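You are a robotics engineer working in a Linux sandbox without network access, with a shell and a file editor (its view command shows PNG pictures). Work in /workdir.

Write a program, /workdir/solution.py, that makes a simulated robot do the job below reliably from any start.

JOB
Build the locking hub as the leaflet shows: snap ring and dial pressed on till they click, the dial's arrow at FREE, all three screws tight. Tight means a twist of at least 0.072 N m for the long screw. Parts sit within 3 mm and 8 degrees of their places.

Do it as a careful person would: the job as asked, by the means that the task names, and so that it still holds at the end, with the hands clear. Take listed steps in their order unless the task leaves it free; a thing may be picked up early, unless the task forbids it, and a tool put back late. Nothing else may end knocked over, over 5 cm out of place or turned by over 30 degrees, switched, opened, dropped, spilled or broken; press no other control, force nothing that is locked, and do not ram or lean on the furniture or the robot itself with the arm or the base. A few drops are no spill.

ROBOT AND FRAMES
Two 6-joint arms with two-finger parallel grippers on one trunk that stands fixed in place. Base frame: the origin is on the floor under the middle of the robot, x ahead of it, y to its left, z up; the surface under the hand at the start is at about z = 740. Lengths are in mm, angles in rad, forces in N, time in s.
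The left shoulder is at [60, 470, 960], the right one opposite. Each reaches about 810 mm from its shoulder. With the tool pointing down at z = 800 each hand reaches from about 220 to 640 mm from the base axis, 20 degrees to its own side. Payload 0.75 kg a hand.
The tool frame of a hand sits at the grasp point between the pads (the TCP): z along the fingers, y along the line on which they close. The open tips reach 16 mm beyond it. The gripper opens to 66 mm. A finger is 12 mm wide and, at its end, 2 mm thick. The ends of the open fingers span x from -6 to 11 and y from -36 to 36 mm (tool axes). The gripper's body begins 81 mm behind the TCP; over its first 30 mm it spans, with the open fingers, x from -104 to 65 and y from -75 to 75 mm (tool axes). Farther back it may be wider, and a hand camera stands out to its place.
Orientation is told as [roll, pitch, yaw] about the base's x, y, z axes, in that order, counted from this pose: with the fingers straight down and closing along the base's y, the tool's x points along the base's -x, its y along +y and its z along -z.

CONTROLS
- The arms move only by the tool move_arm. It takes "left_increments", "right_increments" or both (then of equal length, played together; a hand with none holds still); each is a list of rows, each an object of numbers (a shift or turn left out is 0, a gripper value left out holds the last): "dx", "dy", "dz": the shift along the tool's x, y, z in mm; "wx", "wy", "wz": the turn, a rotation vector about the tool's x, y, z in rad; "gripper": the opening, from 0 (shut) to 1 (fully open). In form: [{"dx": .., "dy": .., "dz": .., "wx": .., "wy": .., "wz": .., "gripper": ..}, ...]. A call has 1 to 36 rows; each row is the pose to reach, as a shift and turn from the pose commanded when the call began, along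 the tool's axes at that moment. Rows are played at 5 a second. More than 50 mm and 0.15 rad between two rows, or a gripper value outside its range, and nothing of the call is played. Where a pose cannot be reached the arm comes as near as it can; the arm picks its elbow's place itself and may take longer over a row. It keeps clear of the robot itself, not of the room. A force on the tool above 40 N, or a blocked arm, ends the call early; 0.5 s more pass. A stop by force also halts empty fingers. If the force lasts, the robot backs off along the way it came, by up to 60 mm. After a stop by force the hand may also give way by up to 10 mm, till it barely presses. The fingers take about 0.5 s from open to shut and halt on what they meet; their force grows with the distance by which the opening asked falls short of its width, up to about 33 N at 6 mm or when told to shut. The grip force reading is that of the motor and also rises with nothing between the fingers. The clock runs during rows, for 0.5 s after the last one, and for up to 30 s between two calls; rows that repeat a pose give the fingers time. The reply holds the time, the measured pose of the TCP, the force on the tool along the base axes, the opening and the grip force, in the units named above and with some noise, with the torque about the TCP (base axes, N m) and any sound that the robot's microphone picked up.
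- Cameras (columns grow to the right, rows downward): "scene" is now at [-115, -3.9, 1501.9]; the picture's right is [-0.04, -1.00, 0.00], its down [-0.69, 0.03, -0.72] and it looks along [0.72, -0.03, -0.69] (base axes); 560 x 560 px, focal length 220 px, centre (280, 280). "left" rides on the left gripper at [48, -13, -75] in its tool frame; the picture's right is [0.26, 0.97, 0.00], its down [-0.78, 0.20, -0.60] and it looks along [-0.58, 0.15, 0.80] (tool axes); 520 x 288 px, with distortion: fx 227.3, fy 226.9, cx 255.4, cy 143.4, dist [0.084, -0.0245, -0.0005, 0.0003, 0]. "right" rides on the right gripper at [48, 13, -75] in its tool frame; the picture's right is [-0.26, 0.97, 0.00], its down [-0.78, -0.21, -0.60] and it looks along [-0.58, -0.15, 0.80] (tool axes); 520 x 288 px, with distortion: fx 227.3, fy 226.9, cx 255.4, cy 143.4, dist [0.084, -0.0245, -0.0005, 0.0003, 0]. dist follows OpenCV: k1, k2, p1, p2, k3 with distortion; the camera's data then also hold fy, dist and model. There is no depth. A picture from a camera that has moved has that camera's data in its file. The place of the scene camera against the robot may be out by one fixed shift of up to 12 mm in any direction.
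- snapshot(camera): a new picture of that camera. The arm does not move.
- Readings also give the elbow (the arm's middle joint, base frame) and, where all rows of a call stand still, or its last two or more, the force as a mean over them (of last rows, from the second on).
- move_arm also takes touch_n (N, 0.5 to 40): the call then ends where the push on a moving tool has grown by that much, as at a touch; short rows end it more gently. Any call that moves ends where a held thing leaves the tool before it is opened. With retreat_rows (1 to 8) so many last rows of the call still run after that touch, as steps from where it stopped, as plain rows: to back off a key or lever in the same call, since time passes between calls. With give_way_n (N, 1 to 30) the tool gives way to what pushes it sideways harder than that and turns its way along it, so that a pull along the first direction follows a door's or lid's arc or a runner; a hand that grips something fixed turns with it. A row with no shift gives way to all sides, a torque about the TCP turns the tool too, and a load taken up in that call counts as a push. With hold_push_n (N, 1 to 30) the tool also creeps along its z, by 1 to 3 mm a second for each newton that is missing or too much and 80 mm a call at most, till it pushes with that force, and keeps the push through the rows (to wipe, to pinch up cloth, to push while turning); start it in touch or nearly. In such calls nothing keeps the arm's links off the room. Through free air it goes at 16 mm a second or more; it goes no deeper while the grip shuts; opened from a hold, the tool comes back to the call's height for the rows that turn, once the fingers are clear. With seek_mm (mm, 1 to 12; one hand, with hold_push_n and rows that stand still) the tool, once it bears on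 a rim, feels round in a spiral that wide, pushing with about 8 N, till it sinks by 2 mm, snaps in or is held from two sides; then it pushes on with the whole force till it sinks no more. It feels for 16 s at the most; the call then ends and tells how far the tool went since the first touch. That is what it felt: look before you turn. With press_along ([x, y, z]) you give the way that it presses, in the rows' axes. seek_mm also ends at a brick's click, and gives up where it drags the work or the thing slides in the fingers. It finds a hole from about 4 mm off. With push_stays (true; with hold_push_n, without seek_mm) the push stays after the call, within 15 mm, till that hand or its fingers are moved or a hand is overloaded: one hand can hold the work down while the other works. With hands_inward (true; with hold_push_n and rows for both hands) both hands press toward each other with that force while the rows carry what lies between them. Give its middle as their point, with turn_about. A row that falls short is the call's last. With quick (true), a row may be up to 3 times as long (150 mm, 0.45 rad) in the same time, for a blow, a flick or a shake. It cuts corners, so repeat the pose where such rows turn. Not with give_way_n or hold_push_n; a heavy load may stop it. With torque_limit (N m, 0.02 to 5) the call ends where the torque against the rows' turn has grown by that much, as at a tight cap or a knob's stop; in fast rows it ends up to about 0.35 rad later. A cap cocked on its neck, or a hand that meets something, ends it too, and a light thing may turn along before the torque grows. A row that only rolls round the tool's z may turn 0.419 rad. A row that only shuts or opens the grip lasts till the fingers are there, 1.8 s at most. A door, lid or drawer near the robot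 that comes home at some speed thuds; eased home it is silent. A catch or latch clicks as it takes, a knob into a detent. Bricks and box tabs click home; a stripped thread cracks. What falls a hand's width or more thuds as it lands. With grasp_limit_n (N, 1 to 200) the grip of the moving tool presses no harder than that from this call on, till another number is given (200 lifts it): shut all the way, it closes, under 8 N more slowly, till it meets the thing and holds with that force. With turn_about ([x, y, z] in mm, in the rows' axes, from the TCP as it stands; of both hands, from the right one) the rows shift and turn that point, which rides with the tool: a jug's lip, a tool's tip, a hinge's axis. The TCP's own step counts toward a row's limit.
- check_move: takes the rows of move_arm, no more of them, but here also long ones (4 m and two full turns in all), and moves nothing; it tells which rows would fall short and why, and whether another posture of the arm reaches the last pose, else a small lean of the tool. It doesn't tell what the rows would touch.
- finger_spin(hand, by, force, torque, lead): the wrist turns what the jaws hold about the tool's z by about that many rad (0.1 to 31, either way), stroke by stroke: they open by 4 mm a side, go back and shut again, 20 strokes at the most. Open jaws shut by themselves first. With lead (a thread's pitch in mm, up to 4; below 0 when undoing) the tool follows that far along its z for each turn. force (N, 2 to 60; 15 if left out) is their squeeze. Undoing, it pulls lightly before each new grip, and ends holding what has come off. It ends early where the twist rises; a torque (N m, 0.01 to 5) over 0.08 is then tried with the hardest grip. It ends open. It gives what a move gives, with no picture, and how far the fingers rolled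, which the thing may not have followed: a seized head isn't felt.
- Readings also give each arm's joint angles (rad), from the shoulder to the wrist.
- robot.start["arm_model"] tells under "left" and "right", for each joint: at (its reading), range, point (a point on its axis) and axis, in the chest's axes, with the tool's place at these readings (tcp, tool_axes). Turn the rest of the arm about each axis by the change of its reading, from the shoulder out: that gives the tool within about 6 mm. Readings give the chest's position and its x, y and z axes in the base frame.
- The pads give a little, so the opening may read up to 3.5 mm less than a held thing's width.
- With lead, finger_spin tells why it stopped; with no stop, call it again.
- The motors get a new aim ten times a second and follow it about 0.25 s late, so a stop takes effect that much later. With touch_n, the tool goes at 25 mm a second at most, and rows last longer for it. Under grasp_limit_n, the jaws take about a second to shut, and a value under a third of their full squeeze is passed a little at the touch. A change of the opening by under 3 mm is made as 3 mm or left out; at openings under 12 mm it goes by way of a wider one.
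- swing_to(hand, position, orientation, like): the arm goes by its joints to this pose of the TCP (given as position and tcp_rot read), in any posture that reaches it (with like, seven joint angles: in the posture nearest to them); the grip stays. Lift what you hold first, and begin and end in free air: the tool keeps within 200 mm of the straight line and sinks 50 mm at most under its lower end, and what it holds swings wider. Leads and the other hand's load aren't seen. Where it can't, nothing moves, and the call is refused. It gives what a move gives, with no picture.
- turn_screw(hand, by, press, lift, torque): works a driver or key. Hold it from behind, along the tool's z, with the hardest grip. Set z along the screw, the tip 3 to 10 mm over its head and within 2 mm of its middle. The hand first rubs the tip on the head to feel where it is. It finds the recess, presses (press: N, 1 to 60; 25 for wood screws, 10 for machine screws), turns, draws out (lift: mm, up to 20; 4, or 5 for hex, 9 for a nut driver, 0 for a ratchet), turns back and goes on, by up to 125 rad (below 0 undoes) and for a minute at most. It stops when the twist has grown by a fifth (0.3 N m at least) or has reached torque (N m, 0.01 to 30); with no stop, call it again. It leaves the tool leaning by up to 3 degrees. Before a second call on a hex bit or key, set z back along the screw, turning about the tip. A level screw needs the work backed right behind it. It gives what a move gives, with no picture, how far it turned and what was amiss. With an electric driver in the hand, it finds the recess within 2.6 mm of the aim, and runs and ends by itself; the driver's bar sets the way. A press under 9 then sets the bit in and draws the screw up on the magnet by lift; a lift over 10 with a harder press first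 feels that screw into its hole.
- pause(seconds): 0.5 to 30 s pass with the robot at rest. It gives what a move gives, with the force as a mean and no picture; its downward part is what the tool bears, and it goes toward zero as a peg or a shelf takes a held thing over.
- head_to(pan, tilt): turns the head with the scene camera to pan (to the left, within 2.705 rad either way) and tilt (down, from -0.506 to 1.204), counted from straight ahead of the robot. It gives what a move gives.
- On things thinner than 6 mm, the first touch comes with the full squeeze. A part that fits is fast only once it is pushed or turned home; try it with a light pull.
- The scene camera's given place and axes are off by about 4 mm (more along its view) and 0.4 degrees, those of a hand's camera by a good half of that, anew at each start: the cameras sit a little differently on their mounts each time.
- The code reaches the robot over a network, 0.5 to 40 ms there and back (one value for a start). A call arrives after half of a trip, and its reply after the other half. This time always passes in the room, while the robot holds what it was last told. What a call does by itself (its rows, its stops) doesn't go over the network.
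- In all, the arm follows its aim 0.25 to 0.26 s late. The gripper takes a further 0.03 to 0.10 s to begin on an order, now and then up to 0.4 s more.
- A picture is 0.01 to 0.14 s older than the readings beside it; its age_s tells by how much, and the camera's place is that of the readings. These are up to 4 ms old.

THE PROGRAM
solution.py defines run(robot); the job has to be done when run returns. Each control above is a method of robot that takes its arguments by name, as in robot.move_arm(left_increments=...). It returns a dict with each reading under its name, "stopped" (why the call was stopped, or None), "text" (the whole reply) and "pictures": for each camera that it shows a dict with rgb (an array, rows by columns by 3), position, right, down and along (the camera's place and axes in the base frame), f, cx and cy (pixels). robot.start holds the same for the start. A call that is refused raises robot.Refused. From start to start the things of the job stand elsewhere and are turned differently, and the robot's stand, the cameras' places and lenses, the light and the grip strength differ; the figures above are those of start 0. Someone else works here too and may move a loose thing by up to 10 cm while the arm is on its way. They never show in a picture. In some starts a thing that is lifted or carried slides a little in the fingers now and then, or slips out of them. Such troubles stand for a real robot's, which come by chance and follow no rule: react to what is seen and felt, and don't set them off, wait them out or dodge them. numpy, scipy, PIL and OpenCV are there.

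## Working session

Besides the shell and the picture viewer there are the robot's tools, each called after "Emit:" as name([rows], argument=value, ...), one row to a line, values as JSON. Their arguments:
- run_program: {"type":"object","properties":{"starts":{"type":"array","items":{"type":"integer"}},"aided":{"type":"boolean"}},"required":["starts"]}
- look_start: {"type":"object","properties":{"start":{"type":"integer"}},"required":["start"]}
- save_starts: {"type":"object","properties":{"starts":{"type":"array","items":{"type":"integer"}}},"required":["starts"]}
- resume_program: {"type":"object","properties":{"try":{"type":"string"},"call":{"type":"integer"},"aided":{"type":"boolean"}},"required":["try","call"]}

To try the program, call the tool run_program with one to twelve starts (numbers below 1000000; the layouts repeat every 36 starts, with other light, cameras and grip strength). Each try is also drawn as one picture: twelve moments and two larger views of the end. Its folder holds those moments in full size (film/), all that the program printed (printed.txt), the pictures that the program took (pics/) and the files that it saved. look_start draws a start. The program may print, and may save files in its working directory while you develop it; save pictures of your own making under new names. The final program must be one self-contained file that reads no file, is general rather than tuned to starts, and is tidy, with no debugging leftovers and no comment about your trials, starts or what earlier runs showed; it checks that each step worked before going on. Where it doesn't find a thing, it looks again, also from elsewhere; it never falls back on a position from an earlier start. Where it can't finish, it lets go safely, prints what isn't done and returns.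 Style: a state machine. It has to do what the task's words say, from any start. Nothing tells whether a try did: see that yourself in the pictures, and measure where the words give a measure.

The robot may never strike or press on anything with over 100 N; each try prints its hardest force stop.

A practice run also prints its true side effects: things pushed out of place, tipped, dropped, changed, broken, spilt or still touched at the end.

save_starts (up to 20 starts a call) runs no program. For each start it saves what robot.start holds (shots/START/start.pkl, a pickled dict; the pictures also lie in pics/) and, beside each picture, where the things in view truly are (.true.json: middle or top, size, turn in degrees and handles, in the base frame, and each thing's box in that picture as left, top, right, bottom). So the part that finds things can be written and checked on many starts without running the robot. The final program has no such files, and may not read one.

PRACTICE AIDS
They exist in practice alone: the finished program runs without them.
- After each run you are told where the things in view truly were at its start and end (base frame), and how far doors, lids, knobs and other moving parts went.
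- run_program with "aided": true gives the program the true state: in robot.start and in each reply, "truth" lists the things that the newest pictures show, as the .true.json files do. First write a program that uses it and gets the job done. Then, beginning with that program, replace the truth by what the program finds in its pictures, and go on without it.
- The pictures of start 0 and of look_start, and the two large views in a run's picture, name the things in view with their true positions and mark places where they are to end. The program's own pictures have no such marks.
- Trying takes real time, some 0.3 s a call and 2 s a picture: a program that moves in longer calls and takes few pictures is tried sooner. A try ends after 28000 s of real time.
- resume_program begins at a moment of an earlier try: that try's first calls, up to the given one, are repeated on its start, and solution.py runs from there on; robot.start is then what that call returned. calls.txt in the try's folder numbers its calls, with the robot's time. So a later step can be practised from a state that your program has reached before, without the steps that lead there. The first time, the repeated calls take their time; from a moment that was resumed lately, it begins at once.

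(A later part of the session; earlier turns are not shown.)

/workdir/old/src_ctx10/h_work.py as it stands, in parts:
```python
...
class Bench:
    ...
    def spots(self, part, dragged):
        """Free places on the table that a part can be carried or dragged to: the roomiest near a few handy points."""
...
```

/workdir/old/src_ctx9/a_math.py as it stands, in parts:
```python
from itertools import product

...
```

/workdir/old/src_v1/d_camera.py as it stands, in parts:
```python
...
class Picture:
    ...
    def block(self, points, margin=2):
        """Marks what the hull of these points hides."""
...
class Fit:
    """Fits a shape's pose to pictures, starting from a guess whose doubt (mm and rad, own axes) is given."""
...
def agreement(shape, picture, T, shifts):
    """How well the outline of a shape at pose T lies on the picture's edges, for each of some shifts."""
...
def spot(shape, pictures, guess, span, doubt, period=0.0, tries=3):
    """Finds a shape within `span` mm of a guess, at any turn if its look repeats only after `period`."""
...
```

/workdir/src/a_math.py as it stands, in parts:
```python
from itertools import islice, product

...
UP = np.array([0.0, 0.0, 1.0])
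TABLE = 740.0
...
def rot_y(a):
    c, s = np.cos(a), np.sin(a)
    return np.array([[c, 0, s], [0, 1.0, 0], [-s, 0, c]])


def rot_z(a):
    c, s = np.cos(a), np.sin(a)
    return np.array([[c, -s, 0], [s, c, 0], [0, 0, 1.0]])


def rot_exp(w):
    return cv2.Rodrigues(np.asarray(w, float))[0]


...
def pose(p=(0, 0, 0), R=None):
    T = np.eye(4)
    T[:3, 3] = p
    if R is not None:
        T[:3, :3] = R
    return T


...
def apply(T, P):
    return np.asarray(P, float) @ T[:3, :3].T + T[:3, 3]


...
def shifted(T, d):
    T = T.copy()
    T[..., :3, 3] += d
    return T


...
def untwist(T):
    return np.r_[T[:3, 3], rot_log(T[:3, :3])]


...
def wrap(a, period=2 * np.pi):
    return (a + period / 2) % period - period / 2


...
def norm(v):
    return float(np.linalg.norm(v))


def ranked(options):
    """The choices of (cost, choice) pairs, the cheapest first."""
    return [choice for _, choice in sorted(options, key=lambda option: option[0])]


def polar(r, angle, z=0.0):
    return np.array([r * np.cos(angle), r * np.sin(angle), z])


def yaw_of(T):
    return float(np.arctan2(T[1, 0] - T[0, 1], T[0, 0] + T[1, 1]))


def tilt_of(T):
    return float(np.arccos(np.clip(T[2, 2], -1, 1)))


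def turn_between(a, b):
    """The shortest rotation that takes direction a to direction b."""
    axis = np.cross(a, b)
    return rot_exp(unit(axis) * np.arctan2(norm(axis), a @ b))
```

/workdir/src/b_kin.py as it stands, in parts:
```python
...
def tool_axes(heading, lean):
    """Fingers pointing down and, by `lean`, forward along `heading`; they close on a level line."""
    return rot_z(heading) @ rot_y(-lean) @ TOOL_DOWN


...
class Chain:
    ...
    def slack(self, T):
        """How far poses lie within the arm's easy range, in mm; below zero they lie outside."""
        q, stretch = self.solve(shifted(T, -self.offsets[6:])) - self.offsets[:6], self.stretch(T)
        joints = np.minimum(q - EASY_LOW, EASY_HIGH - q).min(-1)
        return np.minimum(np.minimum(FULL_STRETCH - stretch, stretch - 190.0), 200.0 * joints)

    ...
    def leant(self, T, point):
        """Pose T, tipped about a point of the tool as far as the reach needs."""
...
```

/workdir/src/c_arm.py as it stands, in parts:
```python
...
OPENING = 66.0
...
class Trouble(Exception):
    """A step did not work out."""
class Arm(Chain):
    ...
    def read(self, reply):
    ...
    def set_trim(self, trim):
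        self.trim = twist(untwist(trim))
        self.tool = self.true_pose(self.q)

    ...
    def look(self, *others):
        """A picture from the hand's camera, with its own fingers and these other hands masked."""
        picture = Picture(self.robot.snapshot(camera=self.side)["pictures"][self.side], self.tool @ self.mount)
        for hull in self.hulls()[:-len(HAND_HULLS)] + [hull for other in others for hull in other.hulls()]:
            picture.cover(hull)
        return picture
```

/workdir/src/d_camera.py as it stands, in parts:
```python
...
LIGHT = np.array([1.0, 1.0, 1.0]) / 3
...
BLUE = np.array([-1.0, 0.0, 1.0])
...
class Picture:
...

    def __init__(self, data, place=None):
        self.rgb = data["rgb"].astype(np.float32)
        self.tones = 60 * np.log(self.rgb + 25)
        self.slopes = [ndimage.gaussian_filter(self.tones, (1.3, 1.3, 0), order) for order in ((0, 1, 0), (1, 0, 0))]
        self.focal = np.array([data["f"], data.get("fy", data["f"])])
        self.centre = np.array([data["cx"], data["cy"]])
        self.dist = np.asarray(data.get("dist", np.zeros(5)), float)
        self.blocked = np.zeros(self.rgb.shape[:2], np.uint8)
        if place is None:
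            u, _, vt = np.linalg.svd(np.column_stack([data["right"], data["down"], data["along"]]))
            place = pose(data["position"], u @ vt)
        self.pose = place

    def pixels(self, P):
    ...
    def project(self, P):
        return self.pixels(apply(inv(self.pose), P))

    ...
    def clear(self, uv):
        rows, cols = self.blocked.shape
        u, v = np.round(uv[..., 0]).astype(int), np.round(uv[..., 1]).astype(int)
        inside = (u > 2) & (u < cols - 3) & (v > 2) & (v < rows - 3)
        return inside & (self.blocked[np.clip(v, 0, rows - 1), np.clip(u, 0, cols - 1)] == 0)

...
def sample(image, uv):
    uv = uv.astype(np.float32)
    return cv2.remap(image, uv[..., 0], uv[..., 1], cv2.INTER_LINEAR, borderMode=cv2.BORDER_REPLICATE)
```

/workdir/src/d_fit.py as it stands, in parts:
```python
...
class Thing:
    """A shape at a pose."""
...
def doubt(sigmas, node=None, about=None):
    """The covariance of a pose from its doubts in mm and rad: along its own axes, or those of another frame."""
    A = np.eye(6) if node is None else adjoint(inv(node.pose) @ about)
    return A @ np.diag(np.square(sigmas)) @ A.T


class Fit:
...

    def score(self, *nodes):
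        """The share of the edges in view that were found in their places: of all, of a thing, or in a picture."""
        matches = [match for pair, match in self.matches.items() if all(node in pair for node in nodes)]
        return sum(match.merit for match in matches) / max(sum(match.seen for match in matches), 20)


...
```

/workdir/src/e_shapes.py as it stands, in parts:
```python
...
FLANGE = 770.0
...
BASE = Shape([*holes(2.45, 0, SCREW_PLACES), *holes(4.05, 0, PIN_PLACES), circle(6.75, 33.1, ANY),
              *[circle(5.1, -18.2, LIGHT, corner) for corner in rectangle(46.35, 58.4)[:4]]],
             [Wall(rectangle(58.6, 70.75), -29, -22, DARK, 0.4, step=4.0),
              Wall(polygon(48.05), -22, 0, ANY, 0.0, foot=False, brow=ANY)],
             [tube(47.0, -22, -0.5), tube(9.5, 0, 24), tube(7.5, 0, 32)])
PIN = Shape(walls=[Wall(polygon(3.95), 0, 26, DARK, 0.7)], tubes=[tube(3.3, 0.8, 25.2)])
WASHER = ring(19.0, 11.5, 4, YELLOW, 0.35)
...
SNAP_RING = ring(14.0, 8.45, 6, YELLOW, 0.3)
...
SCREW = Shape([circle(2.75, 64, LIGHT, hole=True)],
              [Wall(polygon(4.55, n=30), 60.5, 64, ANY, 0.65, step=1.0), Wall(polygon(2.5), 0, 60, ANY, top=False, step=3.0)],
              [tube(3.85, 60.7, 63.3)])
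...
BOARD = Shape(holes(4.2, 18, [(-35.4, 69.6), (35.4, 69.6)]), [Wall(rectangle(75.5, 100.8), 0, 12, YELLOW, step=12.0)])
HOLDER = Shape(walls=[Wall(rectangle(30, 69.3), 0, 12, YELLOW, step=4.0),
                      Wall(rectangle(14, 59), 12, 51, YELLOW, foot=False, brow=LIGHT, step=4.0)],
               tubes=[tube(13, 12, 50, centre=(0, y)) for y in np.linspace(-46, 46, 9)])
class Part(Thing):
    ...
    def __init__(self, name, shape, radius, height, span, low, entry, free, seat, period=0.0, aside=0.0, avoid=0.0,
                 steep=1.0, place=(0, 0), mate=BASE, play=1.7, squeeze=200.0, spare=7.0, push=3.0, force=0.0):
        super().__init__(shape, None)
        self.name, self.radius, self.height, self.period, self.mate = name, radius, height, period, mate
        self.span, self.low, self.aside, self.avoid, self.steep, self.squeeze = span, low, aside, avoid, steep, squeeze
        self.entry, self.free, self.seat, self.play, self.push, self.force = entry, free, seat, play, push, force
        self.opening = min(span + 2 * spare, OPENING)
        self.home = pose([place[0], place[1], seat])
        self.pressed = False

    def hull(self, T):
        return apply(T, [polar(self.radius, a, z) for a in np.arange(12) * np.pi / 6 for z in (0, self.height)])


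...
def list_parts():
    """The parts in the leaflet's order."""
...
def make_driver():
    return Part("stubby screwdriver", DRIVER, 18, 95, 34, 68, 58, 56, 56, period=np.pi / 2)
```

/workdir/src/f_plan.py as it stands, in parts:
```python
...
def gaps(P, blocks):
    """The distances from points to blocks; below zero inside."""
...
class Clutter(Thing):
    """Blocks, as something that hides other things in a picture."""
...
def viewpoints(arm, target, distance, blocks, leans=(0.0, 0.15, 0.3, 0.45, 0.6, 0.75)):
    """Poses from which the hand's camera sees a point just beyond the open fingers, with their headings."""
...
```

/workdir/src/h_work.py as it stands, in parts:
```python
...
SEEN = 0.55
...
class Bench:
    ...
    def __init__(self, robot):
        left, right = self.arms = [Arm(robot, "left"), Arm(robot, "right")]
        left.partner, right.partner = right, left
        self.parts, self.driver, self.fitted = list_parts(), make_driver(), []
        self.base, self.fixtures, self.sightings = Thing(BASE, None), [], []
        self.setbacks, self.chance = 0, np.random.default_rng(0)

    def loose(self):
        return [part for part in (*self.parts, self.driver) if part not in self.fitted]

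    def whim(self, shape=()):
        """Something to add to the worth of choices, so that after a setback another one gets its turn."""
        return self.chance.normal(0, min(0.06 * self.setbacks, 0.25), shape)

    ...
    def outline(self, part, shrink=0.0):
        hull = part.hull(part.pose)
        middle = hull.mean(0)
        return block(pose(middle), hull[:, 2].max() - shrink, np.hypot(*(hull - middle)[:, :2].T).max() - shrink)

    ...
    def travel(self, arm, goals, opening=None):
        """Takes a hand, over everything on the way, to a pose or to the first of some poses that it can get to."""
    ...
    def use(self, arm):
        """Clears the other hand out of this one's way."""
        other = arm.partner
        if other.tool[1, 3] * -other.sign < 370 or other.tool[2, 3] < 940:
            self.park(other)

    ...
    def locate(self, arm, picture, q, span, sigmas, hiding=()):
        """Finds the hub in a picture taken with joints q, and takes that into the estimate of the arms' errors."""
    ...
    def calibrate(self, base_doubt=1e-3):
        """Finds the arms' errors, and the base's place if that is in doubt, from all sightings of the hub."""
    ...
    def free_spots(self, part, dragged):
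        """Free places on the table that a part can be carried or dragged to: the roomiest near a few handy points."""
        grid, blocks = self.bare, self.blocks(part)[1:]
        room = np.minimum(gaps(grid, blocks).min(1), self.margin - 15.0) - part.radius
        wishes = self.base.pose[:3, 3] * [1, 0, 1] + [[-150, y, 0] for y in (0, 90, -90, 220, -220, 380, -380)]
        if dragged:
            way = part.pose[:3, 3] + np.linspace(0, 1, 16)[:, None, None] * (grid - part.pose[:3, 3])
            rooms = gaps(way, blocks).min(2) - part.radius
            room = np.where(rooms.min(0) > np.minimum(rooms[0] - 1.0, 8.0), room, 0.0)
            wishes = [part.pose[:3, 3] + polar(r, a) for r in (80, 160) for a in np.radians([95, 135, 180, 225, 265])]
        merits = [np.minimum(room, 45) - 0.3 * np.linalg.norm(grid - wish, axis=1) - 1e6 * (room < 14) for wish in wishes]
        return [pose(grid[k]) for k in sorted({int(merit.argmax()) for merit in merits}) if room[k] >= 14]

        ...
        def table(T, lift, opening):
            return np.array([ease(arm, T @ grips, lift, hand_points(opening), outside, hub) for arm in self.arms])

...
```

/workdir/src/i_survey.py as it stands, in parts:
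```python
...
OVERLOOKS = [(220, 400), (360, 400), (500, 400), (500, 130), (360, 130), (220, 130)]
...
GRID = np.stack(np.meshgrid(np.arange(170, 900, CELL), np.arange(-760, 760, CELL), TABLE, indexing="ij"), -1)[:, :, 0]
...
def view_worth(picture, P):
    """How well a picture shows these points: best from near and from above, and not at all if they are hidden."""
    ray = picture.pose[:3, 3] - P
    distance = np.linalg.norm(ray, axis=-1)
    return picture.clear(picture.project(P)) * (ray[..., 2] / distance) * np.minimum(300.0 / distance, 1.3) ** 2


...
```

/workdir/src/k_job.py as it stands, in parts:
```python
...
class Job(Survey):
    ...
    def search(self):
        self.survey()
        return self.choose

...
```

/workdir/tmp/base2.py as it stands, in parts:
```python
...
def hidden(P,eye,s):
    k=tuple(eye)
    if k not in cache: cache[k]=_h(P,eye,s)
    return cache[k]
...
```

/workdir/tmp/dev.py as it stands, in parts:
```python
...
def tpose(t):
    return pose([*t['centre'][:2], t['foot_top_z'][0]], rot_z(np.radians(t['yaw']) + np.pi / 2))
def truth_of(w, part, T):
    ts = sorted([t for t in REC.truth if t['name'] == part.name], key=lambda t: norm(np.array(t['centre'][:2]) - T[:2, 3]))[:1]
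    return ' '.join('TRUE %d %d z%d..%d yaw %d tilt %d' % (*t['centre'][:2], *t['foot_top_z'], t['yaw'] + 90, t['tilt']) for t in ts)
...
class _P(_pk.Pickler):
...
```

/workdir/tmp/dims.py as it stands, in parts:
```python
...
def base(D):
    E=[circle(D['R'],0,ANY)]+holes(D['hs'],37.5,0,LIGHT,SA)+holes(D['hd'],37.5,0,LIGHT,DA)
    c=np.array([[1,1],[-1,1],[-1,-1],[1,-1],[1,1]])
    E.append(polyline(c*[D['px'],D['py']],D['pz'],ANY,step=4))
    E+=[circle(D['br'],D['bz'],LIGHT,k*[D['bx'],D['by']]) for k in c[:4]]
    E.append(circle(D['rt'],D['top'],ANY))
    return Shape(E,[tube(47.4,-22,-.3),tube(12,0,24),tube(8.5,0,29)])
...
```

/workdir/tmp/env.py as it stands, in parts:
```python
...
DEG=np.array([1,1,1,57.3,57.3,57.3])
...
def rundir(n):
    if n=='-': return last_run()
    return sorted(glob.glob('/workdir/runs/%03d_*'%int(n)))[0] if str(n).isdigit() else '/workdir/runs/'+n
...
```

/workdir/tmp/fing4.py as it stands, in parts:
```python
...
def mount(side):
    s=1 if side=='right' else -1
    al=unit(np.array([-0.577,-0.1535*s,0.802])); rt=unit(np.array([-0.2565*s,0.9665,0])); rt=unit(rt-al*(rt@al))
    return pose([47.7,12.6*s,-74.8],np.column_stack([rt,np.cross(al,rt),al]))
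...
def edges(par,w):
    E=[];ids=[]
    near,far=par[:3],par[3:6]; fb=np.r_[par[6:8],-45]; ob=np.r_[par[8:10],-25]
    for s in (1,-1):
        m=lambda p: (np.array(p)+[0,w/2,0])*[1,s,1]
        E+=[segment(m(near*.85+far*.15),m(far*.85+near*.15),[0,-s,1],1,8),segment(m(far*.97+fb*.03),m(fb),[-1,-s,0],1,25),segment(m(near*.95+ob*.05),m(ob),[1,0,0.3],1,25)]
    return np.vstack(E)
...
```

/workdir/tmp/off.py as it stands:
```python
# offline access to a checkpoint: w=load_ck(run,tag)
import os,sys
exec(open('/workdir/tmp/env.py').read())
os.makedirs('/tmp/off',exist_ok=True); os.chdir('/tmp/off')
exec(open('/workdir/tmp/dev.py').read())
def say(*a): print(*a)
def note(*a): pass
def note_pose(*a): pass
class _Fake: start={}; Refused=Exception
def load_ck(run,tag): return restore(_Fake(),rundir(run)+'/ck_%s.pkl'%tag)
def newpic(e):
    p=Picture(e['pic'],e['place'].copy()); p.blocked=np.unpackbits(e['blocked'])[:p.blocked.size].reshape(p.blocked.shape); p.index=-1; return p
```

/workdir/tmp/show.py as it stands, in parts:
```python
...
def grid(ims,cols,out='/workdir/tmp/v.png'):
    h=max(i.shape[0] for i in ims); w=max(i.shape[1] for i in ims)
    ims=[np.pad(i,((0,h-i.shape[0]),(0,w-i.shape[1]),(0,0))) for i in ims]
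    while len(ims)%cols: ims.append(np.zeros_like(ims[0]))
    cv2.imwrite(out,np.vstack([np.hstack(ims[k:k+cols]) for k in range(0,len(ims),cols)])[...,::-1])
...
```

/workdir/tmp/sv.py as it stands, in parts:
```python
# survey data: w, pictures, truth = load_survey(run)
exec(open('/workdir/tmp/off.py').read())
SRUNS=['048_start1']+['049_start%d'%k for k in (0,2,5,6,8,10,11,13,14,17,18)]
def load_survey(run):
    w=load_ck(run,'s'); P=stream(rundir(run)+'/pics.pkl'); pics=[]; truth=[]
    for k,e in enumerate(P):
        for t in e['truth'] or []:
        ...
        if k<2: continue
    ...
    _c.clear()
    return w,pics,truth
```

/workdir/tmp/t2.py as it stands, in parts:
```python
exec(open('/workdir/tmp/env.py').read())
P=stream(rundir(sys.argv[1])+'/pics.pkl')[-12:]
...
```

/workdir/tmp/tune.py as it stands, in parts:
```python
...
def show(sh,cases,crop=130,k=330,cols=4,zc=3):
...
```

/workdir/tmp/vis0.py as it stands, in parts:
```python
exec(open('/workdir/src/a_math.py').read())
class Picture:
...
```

View /workdir/tmp/v.png

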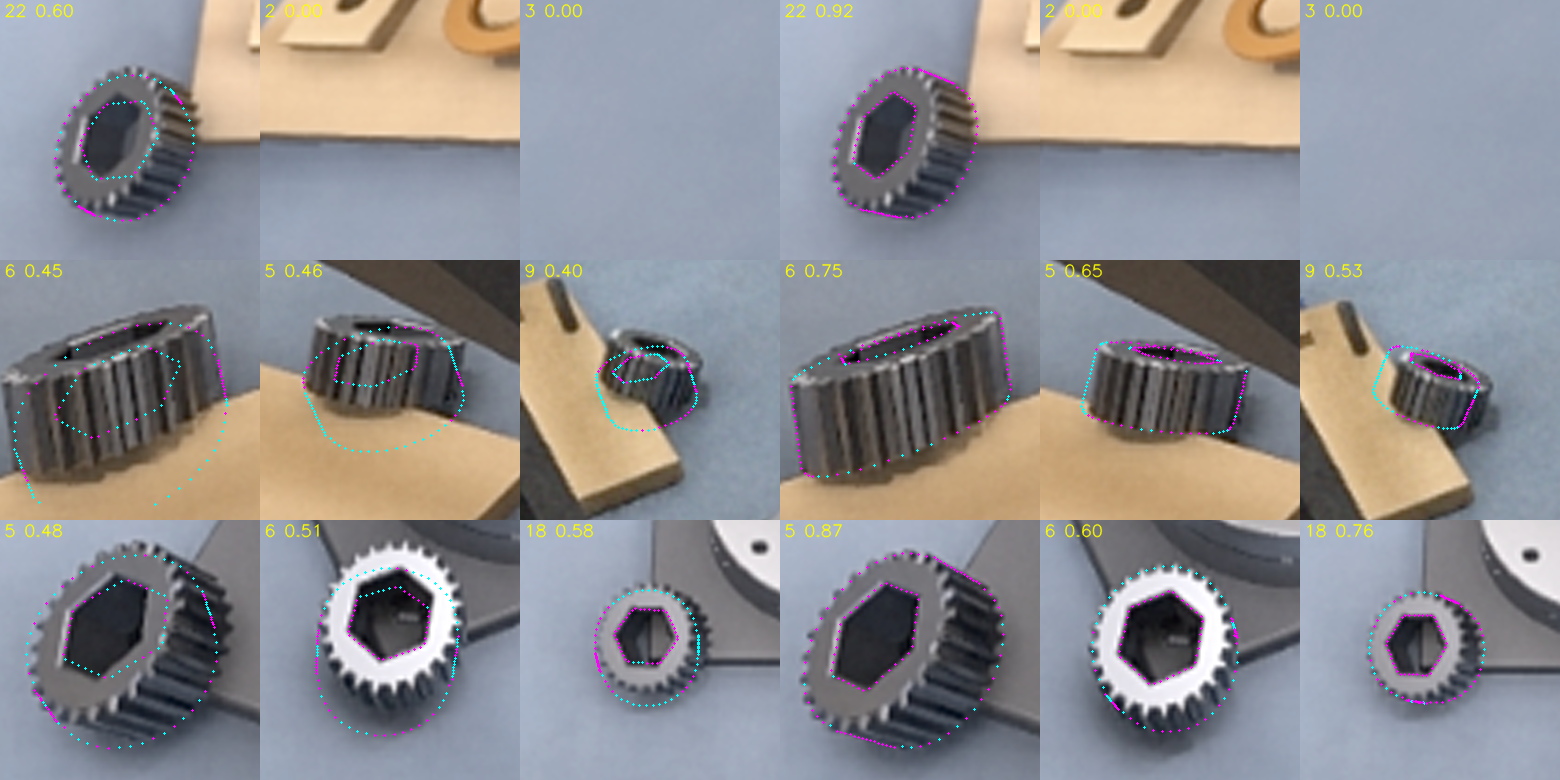

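```bash
cd /workdir && cat > tmp/t9.py <<'EOF'
exec(open('/workdir/tmp/sv.py').read())
w,pics,truth=load_survey('049_start5')
blank={p.side:p for p in pics[-12:]}
def cover(O):
    W=[]
    for arm in w.arms:
        for x,y,h in O:
            T=arm.leant(pose([x,-arm.sign*y,965],tool_axes(h*arm.sign,0)),arm.mount[:3,3])
            p=copy.copy(blank[arm.side]); p.pose=T@arm.mount; W.append(view_worth(p,GRID))
            if arm.side=='left': print((x,y),int(arm.slack(T)),end=' ')
    W=np.array([ndimage.minimum_filter(v,9) for v in W]); S=np.sort(W,0); reg=(GRID[...,0]>255)&(GRID[...,0]<740)&(abs(GRID[...,1])<640)
    print('\n',[(round((S[-k][reg]>0.3).mean(),3)) for k in (1,2,3)])
    return (np.clip(np.dstack([S[-1],S[-2],S[-3]]),0,1)*255*(0.5+0.5*reg[...,None])).astype('u1')[::-1,::-1]
A=[(x,y,.25) for x,y in OVERLOOKS]
B=[(x,y,.25) for x in (190,330,470) for y in (70,230,390,530)]
C=[(180,y,.1) for y in (70,200,330,460,580)]+[(330,y,.25) for y in (540,380,220,60)]+[(480,y,.25) for y in (120,300,480)]
D=[(170,y,0) for y in (70,190,310,430,550)]+[(300,y,.1) for y in (560,400,240,80)]+[(450,y,.2) for y in (100,300,500)]
grid([cover(O) for O in (A,B,C,D)],2)
EOF
python3 tmp/t9.py
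```

```text
(220, 400) 75 (360, 400) 174 (500, 400) 108 (500, 130) 5 (360, 130) 100 (220, 130) 164 
 [np.float64(0.885), np.float64(0.456), np.float64(0.168)]
(190, 70) 130 (190, 230) 149 (190, 390) 62 (190, 530) 55 (330, 70) 73 (330, 230) 167 (330, 390) 156 (330, 530) 151 (470, 70) -2 (470, 230) 81 (470, 390) 134 (470, 530) 137 
 [np.float64(0.995), np.float64(0.794), np.float64(0.531)]
(180, 70) 133 (180, 200) 168 (180, 330) 82 (180, 460) 43 (180, 580) 66 (330, 540) 153 (330, 380) 158 (330, 220) 166 (330, 60) 66 (480, 120) 14 (480, 300) 101 (480, 480) 132 
 [np.float64(0.973), np.float64(0.687), np.float64(0.473)]
(170, 70) 135 (170, 190) 172 (170, 310) 89 (170, 430) 41 (170, 550) 50 (300, 560) 134 (300, 400) 130 (300, 240) 171 (300, 80) 96 (450, 100) 22 (450, 300) 126 (450, 500) 158 
 [np.float64(0.94), np.float64(0.681), np.float64(0.484)]
```

View /workdir/tmp/v.png

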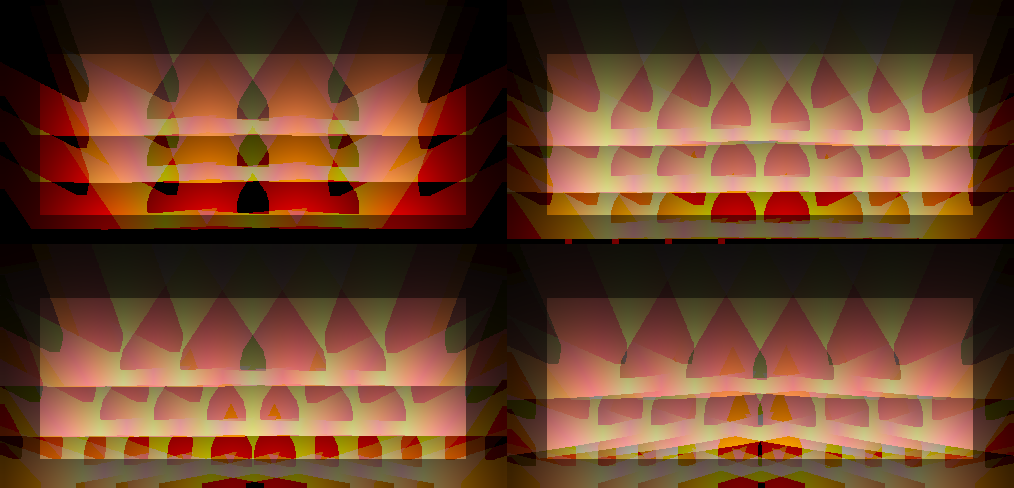

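```bash
cd /workdir && cat > src/i_survey.py <<'EOF'


# ---------------------------------------------------------------- finding things

HEAD_ROOM = block(pose([500, 0, 0]), 840.0, half=(900, 900))
FAR_VIEWS = [(0.0, 0.0, 210), (-0.8, 0.3, 210), (0.8, 0.3, 210), (0.0, 0.45, 300)]
NEAR_VIEWS = [(0.0, 0.6, 150), (-0.8, 0.3, 150), (0.8, 0.3, 150)]
OVERLOOKS = [(200, 530), (200, 400), (200, 270), (200, 160), (200, 70), (330, 70), (330, 230), (330, 390), (330, 530),
             (470, 520), (470, 320), (470, 120)]
CELL = 3.0
TILE = 20
GRID = np.stack(np.meshgrid(np.arange(170, 900, CELL), np.arange(-760, 760, CELL), TABLE, indexing="ij"), -1)[:, :, 0]
FAR_OFF = np.array([1.5, 1.5, 1.5, 0.006, 0.006, 0.006])
RESTING = np.array([6.0, 6.0, 3.0, 0.012, 0.012, 0.15])
LEANING = np.array([6.0, 6.0, 4.0, 0.1, 0.1, 0.15])
TILTS = [rot_exp(polar(tilt, a)) for tilt in (0.22, 0.48) for a in np.arange(8) * np.pi / 4]


def view_worth(picture, P):
    """How well a picture shows these points: best from near and from above, and not at all if they are hidden."""
    ray = picture.pose[:3, 3] - P
    distance = np.linalg.norm(ray, axis=-1)
    return picture.clear(picture.project(P)) * (ray[..., 2] / distance) * np.minimum(300.0 / distance, 1.3) ** 2


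def best_views(pictures, P):
    """The three pictures that show some points best."""
    worth = [view_worth(picture, P) for picture in pictures]
    return ranked((-value.mean() * (value > 0).mean() ** 2, picture) for value, picture in zip(worth, pictures))[:3]


def table_maps(pictures, middle):
    """Tells for the grid where it has the colour of the table round a point, where that of wood, and where edges show."""
    round_about = GRID[abs(np.linalg.norm(GRID - middle, axis=-1) - 190) < 90][None, ::7]
    usual = {side: np.median(np.vstack([sample(picture.tones, picture.project(round_about))[view_worth(picture, round_about) > 0.2]
                                        for picture in pictures if picture.side == side]), 0) for side in ("left", "right")}
    worth = np.array([view_worth(picture, GRID) for picture in pictures])
    good, votes = worth > np.maximum(0.5 * worth.max(0), 0.08), 0.0
    for picture, counts in zip(pictures, good):
        change = ndimage.gaussian_filter(picture.tones, (0.8, 0.8, 0)) - usual[picture.side]
        light = change @ LIGHT
        alike = np.linalg.norm(change - light[..., None], axis=-1) < 5.5
        alike &= abs(light - np.median(np.append(light[alike], 0))) < 30.0
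        edgy = np.hypot(*picture.slopes).max(-1) * (picture.blocked == 0) > 3.0
        marks = np.float32(np.dstack([alike, change @ BLUE < -28.0, ndimage.maximum_filter(edgy, 9)]))
        votes = votes + counts * np.moveaxis(sample(marks, picture.project(GRID)), -1, 0)
    return votes > np.array([0.6, 0.6, 0.45])[:, None, None] * good.sum(0)


def table_margin(bare):
    """How far the grid's points lie inside the table's edge."""
    patches, _ = ndimage.label(ndimage.binary_opening(bare, iterations=4))
    largest = patches == np.bincount(patches[patches > 0]).argmax()
    inside = cv2.fillConvexPoly(np.zeros(bare.shape, np.uint8), cv2.convexHull(cv2.findNonZero(np.uint8(largest))), 1)
    return CELL * ndimage.distance_transform_edt(np.pad(inside, 1))[1:-1, 1:-1]


def footprint(mask, half, turns, allowed):
    """The pose of the rectangle on the table that a mask over the grid fills best, with none of it round about."""
    ticks = np.arange(-int(norm(half) / CELL) - 5, int(norm(half) / CELL) + 6) * CELL
    P, found = np.stack(np.meshgrid(ticks, ticks, -1e3, indexing="ij"), -1)[:, :, 0], []
    for turn in turns:
        depth = gaps(P, [block(pose(R=rot_z(turn)), 0.0, half=half)])[..., 0]
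        inside, outside = (depth > -25) & (depth < -2), (depth > 2) & (depth < 12)
        value = allowed * cv2.filter2D(mask.astype(np.float32), -1, inside / inside.sum() - outside / outside.sum())
        found.append((-value.max(), pose(GRID.reshape(-1, 3)[value.argmax()], rot_z(turn))))
    return ranked(found)[0]


def likely_places(shape, attitudes, pictures, floor, wanted, count):
    """The poses over the wanted points of the grid at which a shape's outline lies best on the pictures' edges."""
    value = np.zeros((len(attitudes), 3, *wanted.shape))
    for row, column in product(range(0, wanted.shape[0], TILE), range(0, wanted.shape[1], TILE)):
        tile = np.s_[row:row + TILE, column:column + TILE]
        P = floor[tile][wanted[tile]]
        for (j, picture), (k, A) in product(enumerate(best_views(pictures, P) if len(P) else []), enumerate(attitudes)):
            value[k, j][tile][wanted[tile]] = agreement(shape, picture, shifted(A, P.mean(0)), P - P.mean(0))
    value = np.sort(ndimage.maximum_filter(value, (1, 1, 3, 3)) + 0.1 * value, 1)
    value = 0.65 * value[:, 2] + 0.35 * value[:, 1]
    best = value.max(0) * wanted
    tops = np.argwhere((best == ndimage.maximum_filter(best, 9)) & (best > 0.15))
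    return ranked((-best[i, j], shifted(attitudes[value[:, i, j].argmax()], floor[i, j])) for i, j in tops)[:count]


def confirm(shape, pictures, guesses, span, sigmas, period=0.0, hiding=()):
    """The score and the pose of a shape near some guesses, by the pictures that show that place best."""
    views, found = best_views(pictures, apply(guesses[0], shape.outline(1e3 * UP)[::3, :3])), []
    for start in spots(shape, views[:1], guesses, span, sigmas, period, 3 + len(guesses) // 4, hiding)[:4] + guesses[:1]:
        thing = Thing(shape, start)
        doubts = {thing: doubt(sigmas, thing, pose(start[:3, 3])), **{view: doubt(FAR_OFF, view, start) for view in views}}
        fit = Fit([thing], views, doubts, (4, 2), hiding=hiding)
        found.append((fit.score(), fit.poses[thing]))
    return best_of(found)


def wooden(pictures, P):
    """Whether some points have the colour of wood."""
    view = best_views(pictures, P)[0]
    return np.median(sample(view.tones, view.project(P[None])) @ BLUE) < -14.0


class Survey(Bench):
    """Finds the base, the parts and what they stand on, in pictures from the hands' cameras."""

    def __init__(self, robot):
        super().__init__(robot)
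        self.fixtures, self.floors, self.area = [HEAD_ROOM], [], None

    def overlook(self, arm, x, y):
        """A picture from high over a place on the arm's side of the table; after a setback, from a little elsewhere."""
        T = pose([x + abs(120 * self.whim()), -arm.sign * (y + abs(200 * self.whim())), 965], tool_axes(0.25 * arm.sign, 0))
        self.use(arm)
        self.travel(arm, arm.leant(T, arm.mount[:3, 3]), OPENING)
        return arm.look(arm.partner)

    def find_base(self):
        """Looks for the base from over the table, from one place after another; tells which arm saw it."""
        for (x, y), arm in product(((220, 130), (360, 130), (300, 320)), self.arms):
            picture = self.overlook(arm, x, y)
            guesses = [pose([x + 210, -arm.sign * (y - 110), FLANGE], rot_z(turn)) for turn in (0, 0.09, -0.09)]
            score, found = spot(BASE, [picture], guesses, 160, [15, 15, 15, 0.07, 0.07, 0.1], tries=10)
            say('base pic', picture.index, 'score %.2f' % score, untwist(found) * DEG)
            if score > SEEN:
                self.base.pose, self.sightings = pose([*found[:2, 3], FLANGE], rot_z(yaw_of(found))), []
                return arm
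        raise Trouble("the base is not found")

    def gauge(self, arm, wishes, base_doubt=1e-3):
        """Measures an arm's errors by looking at the base from several sides."""
        self.use(arm)
        for wish in wishes:
            known = any(hand is arm for hand, *_ in self.sightings)
            views = [(abs(np.array([turn, lean, distance]) - wish) @ [1, 2, 0.012] + self.whim(), T)
                     for distance in range(150, 331, 30)
                     for turn, lean, T in viewpoints(arm, self.base.pose[:3, 3], distance, self.blocks())]
            self.travel(arm, ranked(views), OPENING)
            span, sigmas = (16, [6, 6, 6, 0.04, 0.04, 0.04]) if known else (60, [20, 20, 15, 0.08, 0.08, 0.1])
            self.locate(arm, arm.look(), arm.q, span, sigmas)
            self.calibrate(base_doubt)
        if sum(hand is arm for hand, *_ in self.sightings) < 3:
            raise Trouble("the base is not seen well")

    def survey(self):
        """Looks over the whole table, and finds what stands on it."""
        for arm in self.arms:
            arm.set_trim(np.eye(4))
        pictures = [self.overlook(arm, *place) for arm in self.arms for place in OVERLOOKS]
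        bare, wood, edgy = table_maps(pictures, self.base.pose[:3, 3])
        if not self.floors:
            self.find_fixtures(pictures, bare, wood)
        self.find_parts(pictures, edgy)
        if self.driver.pose is not None and self.driver_holder is None:
            self.driver_holder = block(self.driver.pose, TABLE + 40, 36)
            self.fixtures.append(self.driver_holder)

    def find_fixtures(self, pictures, bare, wood):
        """Finds the table's edge, the board, the screws' holder and the leaflet."""
        margin, turns, sigmas = table_margin(bare), np.arange(-1.55, 1.6, 0.05), [10, 10, 2, 0.005, 0.005, 0.05]
        guess = footprint(wood & (margin > 0), (75, 100), turns, margin > 50)
        first, board = best_of(confirm(BOARD, pictures, [guess @ pose(R=rot_z(turn))], 16, sigmas) for turn in (0, np.pi))
        beside = gaps(GRID, [block(board, FLANGE, half=(75, 100))])[..., 0] > 10
        guess = footprint(wood & beside & (margin > 0), (30, 70), turns, margin > 50)
        second, holder = confirm(HOLDER, pictures, [guess @ pose(R=rot_z(turn)) for turn in (0, 0.08, -0.08)], 25, sigmas)
        behind = (margin > 0) & (GRID[..., 0] > self.base.pose[0, 3] + 150)
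        leaflet = footprint(~bare, (96, 210), np.arange(-0.5, 0.51, 0.04), behind)
        say('fixtures %.2f %.2f' % (first, second), *[np.r_[T[:3, 3], np.degrees(yaw_of(T))] for T in (board, holder, leaflet)])
        self.found = board, holder, leaflet
        if min(first, second) < 0.8 * SEEN:
            raise Trouble("the board and the screws' holder are not found")
        stores = {WASHER: [board @ pose([-35, 10, 24])], SNAP_RING: [board @ pose([-40, -60, 24])],
                  SCREW: [holder @ pose([0, y, 12]) for y in (-40, 0, 40)]}
        self.floors = [block(board, TABLE + 12, half=(75, 100)), block(board @ pose([0, 70, 0]), TABLE + 18, half=(50, 14)),
                       block(stores[WASHER][0], TABLE + 24, 11), block(stores[SNAP_RING][0], TABLE + 24, 8),
                       block(holder, TABLE + 12, half=(30, 70))]
        self.fixtures = [*self.floors, block(holder, TABLE + 52, half=(15, 60)),
                         *[block(leaflet, TABLE + 53 * (k + 1), half=(105 - 17 * k, 230)) for k in range(5)]]
        for part in self.parts:
            part.pose = stores[part.shape].pop() if part.shape in stores else None
        self.area, sparse = (margin > 10) & (GRID[..., 0] < 780), np.s_[::5, ::5]
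        self.tabletop, self.margin = GRID[sparse][self.area[sparse]], margin[sparse][self.area[sparse]]

    def floor(self):
        """The grid, raised onto what a part could stand on."""
        blocks = np.array([*self.floors, block(self.base.pose, FLANGE - 22, half=(59, 71)), block(self.base.pose, FLANGE, 48)])
        return GRID + UP * np.where(gaps(GRID - UP, blocks) < 0, blocks[:, 6] - TABLE, 0).max(-1, keepdims=True)

    def weigh_up(self, part, pictures, guesses, floor):
        """The score and the pose of a part near the best of some guesses. Beside a step, it may lean on that."""
        hiding = [Clutter(self.blocks(part))]
        found = [confirm(part.shape, pictures, [T], 9, LEANING if part.leans(T) else RESTING, part.period, hiding) for T in guesses]
        found = [(score, T) for score, T in found if not lying(T) or not wooden(pictures, part.axis(T))]
        best = best_of(found)
        for k, T in enumerate(ranked((-score, T) for score, T in found if score > 0.3)):
            place = part.hull(T).mean(0)
            heights = floor[np.hypot(*(floor - place)[..., :2].T).T < part.radius + 22][:, 2]
            if np.ptp(heights) > 0 and not part.rod and (k == 0 or best[0] < SEEN):
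                guesses = [part.laid(R, [*place[:2], heights.min()]) for R in TILTS]
                score, S = confirm(part.shape, pictures, guesses, 12, LEANING, part.period, hiding)
                best = best_of([best, (part.leans(S) * score - 0.04, S)])
        return best

    def find_parts(self, pictures, edgy):
        """Finds each loose part: where it is expected, or else, the large ones first, anywhere on the table."""
        floor, lost = self.floor(), []
        to_edge = CELL * ndimage.distance_transform_edt(~edgy)
        for part in self.loose():
            score, T = self.weigh_up(part, pictures, [] if part.pose is None else [part.pose], floor)
            say(' expected', part.name, '%.2f' % score); part.score = score
            part.pose = T if score > 0.8 * SEEN else None
            lost += [part] * (part.pose is None)
        for part in sorted(lost, key=lambda part: -part.radius):
            others = [self.outline(other) for other in (*self.parts, self.driver) if other.pose is not None]
            tall = [b for b in self.fixtures[len(self.floors):] if b is not self.driver_holder or part is not self.driver]
            wanted = self.area & (to_edge < part.radius) & (gaps(GRID, others + tall).min(-1) > 0.5 * part.radius)
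            best = 0.0, None
            for axes in part.attitudes():
                if best[0] < 1.3 * SEEN:
                    places = likely_places(part.shape, [part.laid(R, np.zeros(3)) for R in axes], pictures, floor, wanted, 6 + len(axes) // 2)
                    best = best_of([best, self.weigh_up(part, pictures, places, floor)])
            say(' sought', part.name, '%.2f' % best[0], None if best[1] is None else (np.round(best[1][:3, 3]), round(np.degrees(tilt_of(best[1])))), '' if best[1] is None else truth_of(self, part, best[1])); part.score = best[0]
            part.pose = best[1] if best[0] > 0.8 * SEEN else None
EOF
python3 - <<'EOF'
s=open('/workdir/src/a_math.py').read()
s=s.replace("from itertools import islice, product","from itertools import product")
s=s.replace('''def polar(r''','''def best_of(options):
    """Of (score, choice) pairs, the one that scores highest."""
    return max(options, key=lambda option: option[0], default=(0.0, None))


def polar(r''')
s=s.replace('''def turn_between''','''def lying(T):
    return tilt_of(T) > 1.0


def turn_between''')
open('/workdir/src/a_math.py','w').write(s)
s=open('/workdir/src/e_shapes.py').read()
s=s.replace('''        self.pressed = False

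    def hull(self, T):
        return apply(T, [polar(self.radius, a, z) for a in np.arange(12) * np.pi / 6 for z in (0, self.height)])
''','''        self.rod, self.pressed = height > 3 * radius, False

    def hull(self, T):
        return apply(T, [polar(self.radius, a, z) for a in np.arange(12) * np.pi / 6 for z in (0, self.height)])

    def axis(self, T):
        return apply(T, np.linspace(0.1, 0.9, 9)[:, None] * self.height * UP)

    def leans(self, T):
        return not self.rod and tilt_of(T) > 0.1

    def attitudes(self):
        """The axes that it may have at rest: standing, and, if it is a thin rod, lying."""
        turns = np.arange(12 if self.shape is PIN else 24) * np.pi / 12
        return [[np.eye(3)], [rot_z(turn) @ rot_y(np.pi / 2) for turn in turns]][:1 + (self.radius < 10)]

    def laid(self, R, place):
        """Its pose when it rests with these axes, with its middle over a place."""
        hull = self.hull(pose(R=R))
        return pose(place - np.r_[hull.mean(0)[:2], hull[:, 2].min()], R)
''')
open('/workdir/src/e_shapes.py','w').write(s)
s=open('/workdir/src/d_camera.py').read()
s=s.replace('''    def __init__(self, data, place=None):
        self.rgb = data["rgb"].astype(np.float32)
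        self.tones = 60 * np.log(self.rgb + 25)''','''    def __init__(self, data, place, side=None):
        self.pose, self.side = place, side
        self.tones = 60 * np.log(data["rgb"].astype(np.float32) + 25)''')
s=s.replace('''np.zeros(self.rgb.shape[:2], np.uint8)
        if place is None:
            u, _, vt = np.linalg.svd(np.column_stack([data["right"], data["down"], data["along"]]))
            place = pose(data["position"], u @ vt)
        self.pose = place
''','''np.zeros(self.tones.shape[:2], np.uint8)
''')
open('/workdir/src/d_camera.py','w').write(s)
s=open('/workdir/src/c_arm.py').read()
s=s.replace('''["pictures"][self.side], self.tool @ self.mount)''','''["pictures"][self.side], self.tool @ self.mount, self.side)''')
open('/workdir/src/c_arm.py','w').write(s)
s=open('/workdir/src/h_work.py').read()
s=s.replace("self.base, self.fixtures, self.sightings = Thing(BASE, None), [], []","self.base, self.fixtures, self.driver_holder, self.sightings = Thing(BASE, None), [], None, []\n        self.tabletop, self.margin = None, None")
s=s.replace("grid, blocks = self.bare,","grid, blocks = self.tabletop,")
open('/workdir/src/h_work.py','w').write(s)
s=open('/workdir/tmp/env.py').read()
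s=s.replace("_c={}","_c={}\nPicture.rgb=property(lambda p:np.clip(np.exp(p.tones/60)-25,0,255))")
open('/workdir/tmp/env.py','w').write(s)
EOF
cat > tmp/t3.py <<'EOF'
exec(open('/workdir/tmp/sv.py').read())
def say(*a): pass
for r in [SRUNS[int(k)] for k in sys.argv[1].split(',')]:
    w,pics,truth=load_survey(r); t0=time.time(); w.fixtures=[]; w.floors=[]; w.driver_holder=None; w.fitted=[]
    w.parts, w.driver = list_parts(), make_driver()
    bare,wood,edgy=table_maps(pics,w.base.pose[:3,3]); t1=time.time()
    def say(*a): out.append(a[0])
    out=[r]
    try: w.find_fixtures(pics,bare,wood)
    except Trouble as t: print(t)
    T={t['name']:t for t in truth}
    for n,S,per in zip(('gear board','long screw holder','hub leaflet'),w.found,(2*np.pi,np.pi,np.pi)):
        out+=[np.round(S[:3,3]-tpose(T[n])[:3,3]),round(np.degrees(wrap(yaw_of(S)-np.radians(T[n]['yaw']+90),per)))]
    print(*out)
    OFF=w.found[0][:2,3]-tpose(T['gear board'])[:2,3]
    w.find_parts(pics,edgy)
    for p in (*w.parts,w.driver):
        ts=[t for t in truth if t['name']==p.name]
        def err(T):
            c=p.hull(T).mean(0); t=min(ts,key=lambda t:norm(c-t['centre'])); return c-t['centre'],t
        s=''
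        if p.pose is not None:
            e,t=err(p.pose); e[:2]-=OFF; s='err %s tilt %d/%d'%(np.round(e),np.degrees(tilt_of(p.pose)),t['tilt'])
            if p.period: s+=' yaw %d'%np.degrees(wrap(yaw_of(p.pose)-np.radians(t['yaw']+90),p.period))
        bad=p.pose is None or norm(e)>11
        if bad or len(sys.argv)>2 or p.score<0.53 or (p is not w.driver and max(t['tilt'],np.degrees(tilt_of(p.pose)))>3): print('  ','BAD' if bad else '',p.name,'%.2f'%p.score,s)
    print('  t %.1f %.1f'%(t1-t0,time.time()-t1))
    w.driver_holder = block(w.driver.pose, TABLE + 40, 36); w.fixtures.append(w.driver_holder)
    with open(rundir(r)+'/ck_found.pkl','wb') as f: _P(f).dump((0,w))
EOF
export OMP_NUM_THREADS=1 OPENBLAS_NUM_THREADS=1; (python3 tmp/t3.py 0,1,2,3,4,5 > tmp/o1.txt 2>&1 &  python3 tmp/t3.py 6,7,8,9,10,11 > tmp/o2.txt 2>&1; wait); cat tmp/o1.txt tmp/o2.txt
```

```text
048_start1 fixtures 0.95 0.77 [ 1.  2. -0.] 0 [2. 1. 2.] 0 [5. 2. 0.] 0
    drive gear 0.88 err [-2. -1.  1.] tilt 25/24 yaw -1
  t 1.6 53.3
049_start0 fixtures 0.98 0.77 [ 3. -1.  2.] 0 [ 4.  2. -0.] 1 [6. 3. 0.] 0
    return spring 0.70 err [-2.  1.  3.] tilt 7/0
  t 1.5 91.2
049_start2 fixtures 0.94 0.79 [ 3.  5. -0.] 1 [3. 5. 1.] 0 [  9. -13.   0.] -1
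  t 1.5 78.1
049_start5 fixtures 0.83 0.85 [1. 3. 1.] 1 [4. 7. 1.] 0 [ 7. 15.  0.] 2
  t 1.3 66.8
049_start6 fixtures 0.95 0.83 [ 2. -2.  2.] 0 [ 2. -1.  2.] 0 [ 10. -29.   0.] -1
    return spring 0.78 err [-4. -1.  6.] tilt 11/12
  t 1.5 72.5
049_start8 fixtures 0.89 0.73 [1. 1. 2.] 0 [-0.  1.  4.] 0 [ 6. -5.  0.] -1
   BAD dowel pin 0.80 err [  0. -72.  -1.] tilt 90/0
   BAD dowel pin 0.80 err [  0. -72.  -1.] tilt 90/0
    drive gear 0.65 err [-0.  0. -1.] tilt 16/16 yaw 0
  t 0.9 66.2
049_start10 fixtures 0.83 0.93 [8. 2. 2.] 1 [9. 6. 1.] 0 [12. -9.  0.] 1
    drive gear 0.59 err [-7.  3.  5.] tilt 36/32 yaw 26
    return spring 0.82 err [-2.  2.  3.] tilt 21/20
  t 1.6 62.5
049_start11 fixtures 0.88 0.91 [-1. -3.  1.] 0 [ 2.  0. -1.] 0 [  0. -32.   0.] 0
    drive gear 0.69 err [-3. -0.  2.] tilt 14/15 yaw -1
    long screw 0.51 err [-6.  1. -1.] tilt 0/0
    long screw 0.53 err [-5. -1. -3.] tilt 0/0
  t 2.5 91.0
049_start13 fixtures 0.93 0.75 [1. 1. 2.] 0 [-0.  2.  1.] 0 [6. 5. 0.] 0
   BAD drive gear 0.62 err [ 164. -746.   -6.] tilt 0/28 yaw -1
  t 1.3 71.1
049_start14 fixtures 0.85 0.83 [-1.  1.  1.] 0 [0. 2. 1.] 0 [ 2. 12.  0.] 1
    drive gear 0.70 err [-2. -1.  2.] tilt 26/26 yaw -1
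    return spring 0.82 err [-2. -1.  2.] tilt 28/29
  t 1.3 66.2
049_start17 fixtures 0.98 0.73 [ 1. -2.  2.] 0 [ 5.  2. -0.] 0 [5. 4. 0.] 1
  t 1.3 70.7
049_start18 fixtures 0.89 0.75 [2. 4. 3.] 0 [ 6. 11. -0.] 0 [9. 9. 0.] -1
    return spring 0.78 err [-0.  2.  3.] tilt 11/11
    long screw 0.51 err [ 5.  6. -1.] tilt 0/0
  t 1.2 46.1
```

```bash
cd /workdir && python3 - <<'EOF'
s=open('src/i_survey.py').read()
s=s.replace('''    views, found = best_views(pictures, apply(guesses[0], shape.outline(1e3 * UP)[::3, :3])), []''','''    outline = shape.outline(1e3 * UP + 300.0)
    views, found = best_views(pictures, apply(guesses[0], outline[::3, :3])), []''')
s=s.replace('''        found.append((fit.score(), fit.poses[thing]))''','''        found.append((fit.score(least=len(outline)), fit.poses[thing]))''')
s=s.replace('''        found = [(score, T) for score, T in found if not lying(T) or not wooden(pictures, part.axis(T))]
''','''        found = [(score, T) for score, T in found if self.possible(part, T, pictures)]
''')
s=s.replace('''                best = best_of([best, (part.leans(S) * score - 0.04, S)])''','''                best = best_of([best, (part.leans(S) * self.possible(part, S, pictures) * score - 0.04, S)])''')
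s=s.replace('''    def weigh_up(self''','''    def others(self, part):
        """What a part cannot stand in the midst of."""
        tall = [b for b in self.fixtures[len(self.floors):] if b is not self.driver_holder or part is not self.driver]
        return tall + [self.outline(other) for other in (*self.parts, self.driver) if other.pose is not None and other is not part]

    def possible(self, part, T, pictures):
        """Whether a part can have this pose: not inside something else, and no edge of wood that looks like a rod."""
        inside = gaps(np.r_[part.hull(T).mean(0)[:2], TABLE], self.others(part)).min() < 0.4 * part.radius
        return not (inside and part.shape is not SCREW or lying(T) and (inside or wooden(pictures, part.axis(T))))

    def weigh_up(self''')
s=s.replace('''            others = [self.outline(other) for other in (*self.parts, self.driver) if other.pose is not None]
            tall = [b for b in self.fixtures[len(self.floors):] if b is not self.driver_holder or part is not self.driver]
            wanted = self.area & (to_edge < part.radius) & (gaps(GRID, others + tall).min(-1) > 0.5 * part.radius)
            best = 0.0, None
''','''            wanted = self.area & (to_edge < part.radius) & (gaps(GRID, self.others(part)).min(-1) > 0.5 * part.radius)
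            best = 0.0, None
''')
open('src/i_survey.py','w').write(s)
s=open('src/d_fit.py').read()
s=s.replace("def score(self, *nodes):","def score(self, *nodes, least=20):").replace("max(sum(match.seen for match in matches), 20)","max(sum(match.seen for match in matches), least)")
open('src/d_fit.py','w').write(s)
EOF
export OMP_NUM_THREADS=1 OPENBLAS_NUM_THREADS=1; (python3 tmp/t3.py 5,0,1,2,3,4 > tmp/o1.txt 2>&1 &  python3 tmp/t3.py 8,6,7,9,10,11 > tmp/o2.txt 2>&1 &) ; sleep 1; echo started
```

```text
started
```

```bash
cd /workdir && cat > tmp/lg.py <<'EOF'
import re,sys,glob,collections,numpy as np
S=collections.defaultdict(lambda:collections.defaultdict(list))
for f in sorted(sum((glob.glob('/workdir/runs/%s_*/dbg.txt'%n) for n in sys.argv[1:]),[])):
    name=None
    for l in open(f):
        m=re.match(r'PLAN (.*?) (left|right) worth',l)
        if m: name=m.group(1).split()[-1]
        def arr(key):
            m=re.search(key+r' \[(.*?)\]',l); return [float(x) for x in m.group(1).replace(',',' ').split()]
        if 'first pic' in l: S[name]['first'].append(float(re.search(r'score (\S+)',l).group(1)))
        if 'second pic' in l: S[name]['second'].append(arr('score')[1])
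        if 'hand pics' in l:
            a=arr('part'); S[name]['own'].append(a[0])
            if len(a)>1: S[name]['obs'].append(a[-1])
        if 'inspect pics' in l: a=arr('part'); S[name]['i_own'].append(a[0]); S[name]['i_obs'].append(a[-1])
for n,d in S.items():
    print('%-11s'%n,' '.join('%s(%d) %s'%(k,len(v),'/'.join('%d'%(100*x) for x in np.percentile(v,[0,15,50]))) for k,v in d.items()))
EOF
python3 tmp/lg.py 045; cat tmp/o1.txt tmp/o2.txt | grep -v '  t '
```

```text
pin         first(17) 43/56/78 second(14) 53/69/78 own(57) 11/48/69 obs(41) 43/65/75 i_own(24) 60/73/86 i_obs(24) 69/74/87
washer      first(6) 69/75/79 second(6) 70/76/85 own(20) 57/70/78 obs(14) 61/62/80 i_own(6) 83/86/90 i_obs(6) 86/89/91
gear        first(8) 75/77/80 second(8) 0/70/73 own(20) 22/49/60 obs(14) 35/42/78 i_own(6) 55/62/69 i_obs(6) 12/49/63
ring        first(10) 69/75/81 second(10) 69/70/74 own(40) 50/60/72 obs(30) 34/54/65 i_own(15) 37/56/76 i_obs(15) 50/60/71
spring      first(5) 88/89/90 second(5) 79/80/82 own(15) 71/72/75 obs(10) 52/59/65 i_own(5) 83/84/91 i_obs(5) 61/64/71
body        first(7) 70/70/78 second(7) 68/71/80 own(21) 54/64/75 obs(14) 52/56/63 i_own(5) 73/80/85 i_obs(5) 47/50/62
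cam         first(6) 72/79/84 second(5) 73/76/86 own(12) 65/69/80 obs(8) 53/66/77 i_own(4) 52/53/61 i_obs(4) 83/83/86
cover       first(8) 7/84/87 second(7) 77/77/85 own(27) 4/4/19 obs(19) 13/22/28 i_own(4) 12/41/80 i_obs(4) 25/47/76
screw       first(10) 60/61/66 second(10) 38/46/62 own(50) 65/71/76 obs(41) 56/64/73 i_own(8) 49/55/72 i_obs(8) 54/55/64
screwdriver first(6) 31/31/37 second(1) 75/75/75 own(9) 16/17/53 obs(7) 20/20/43
```

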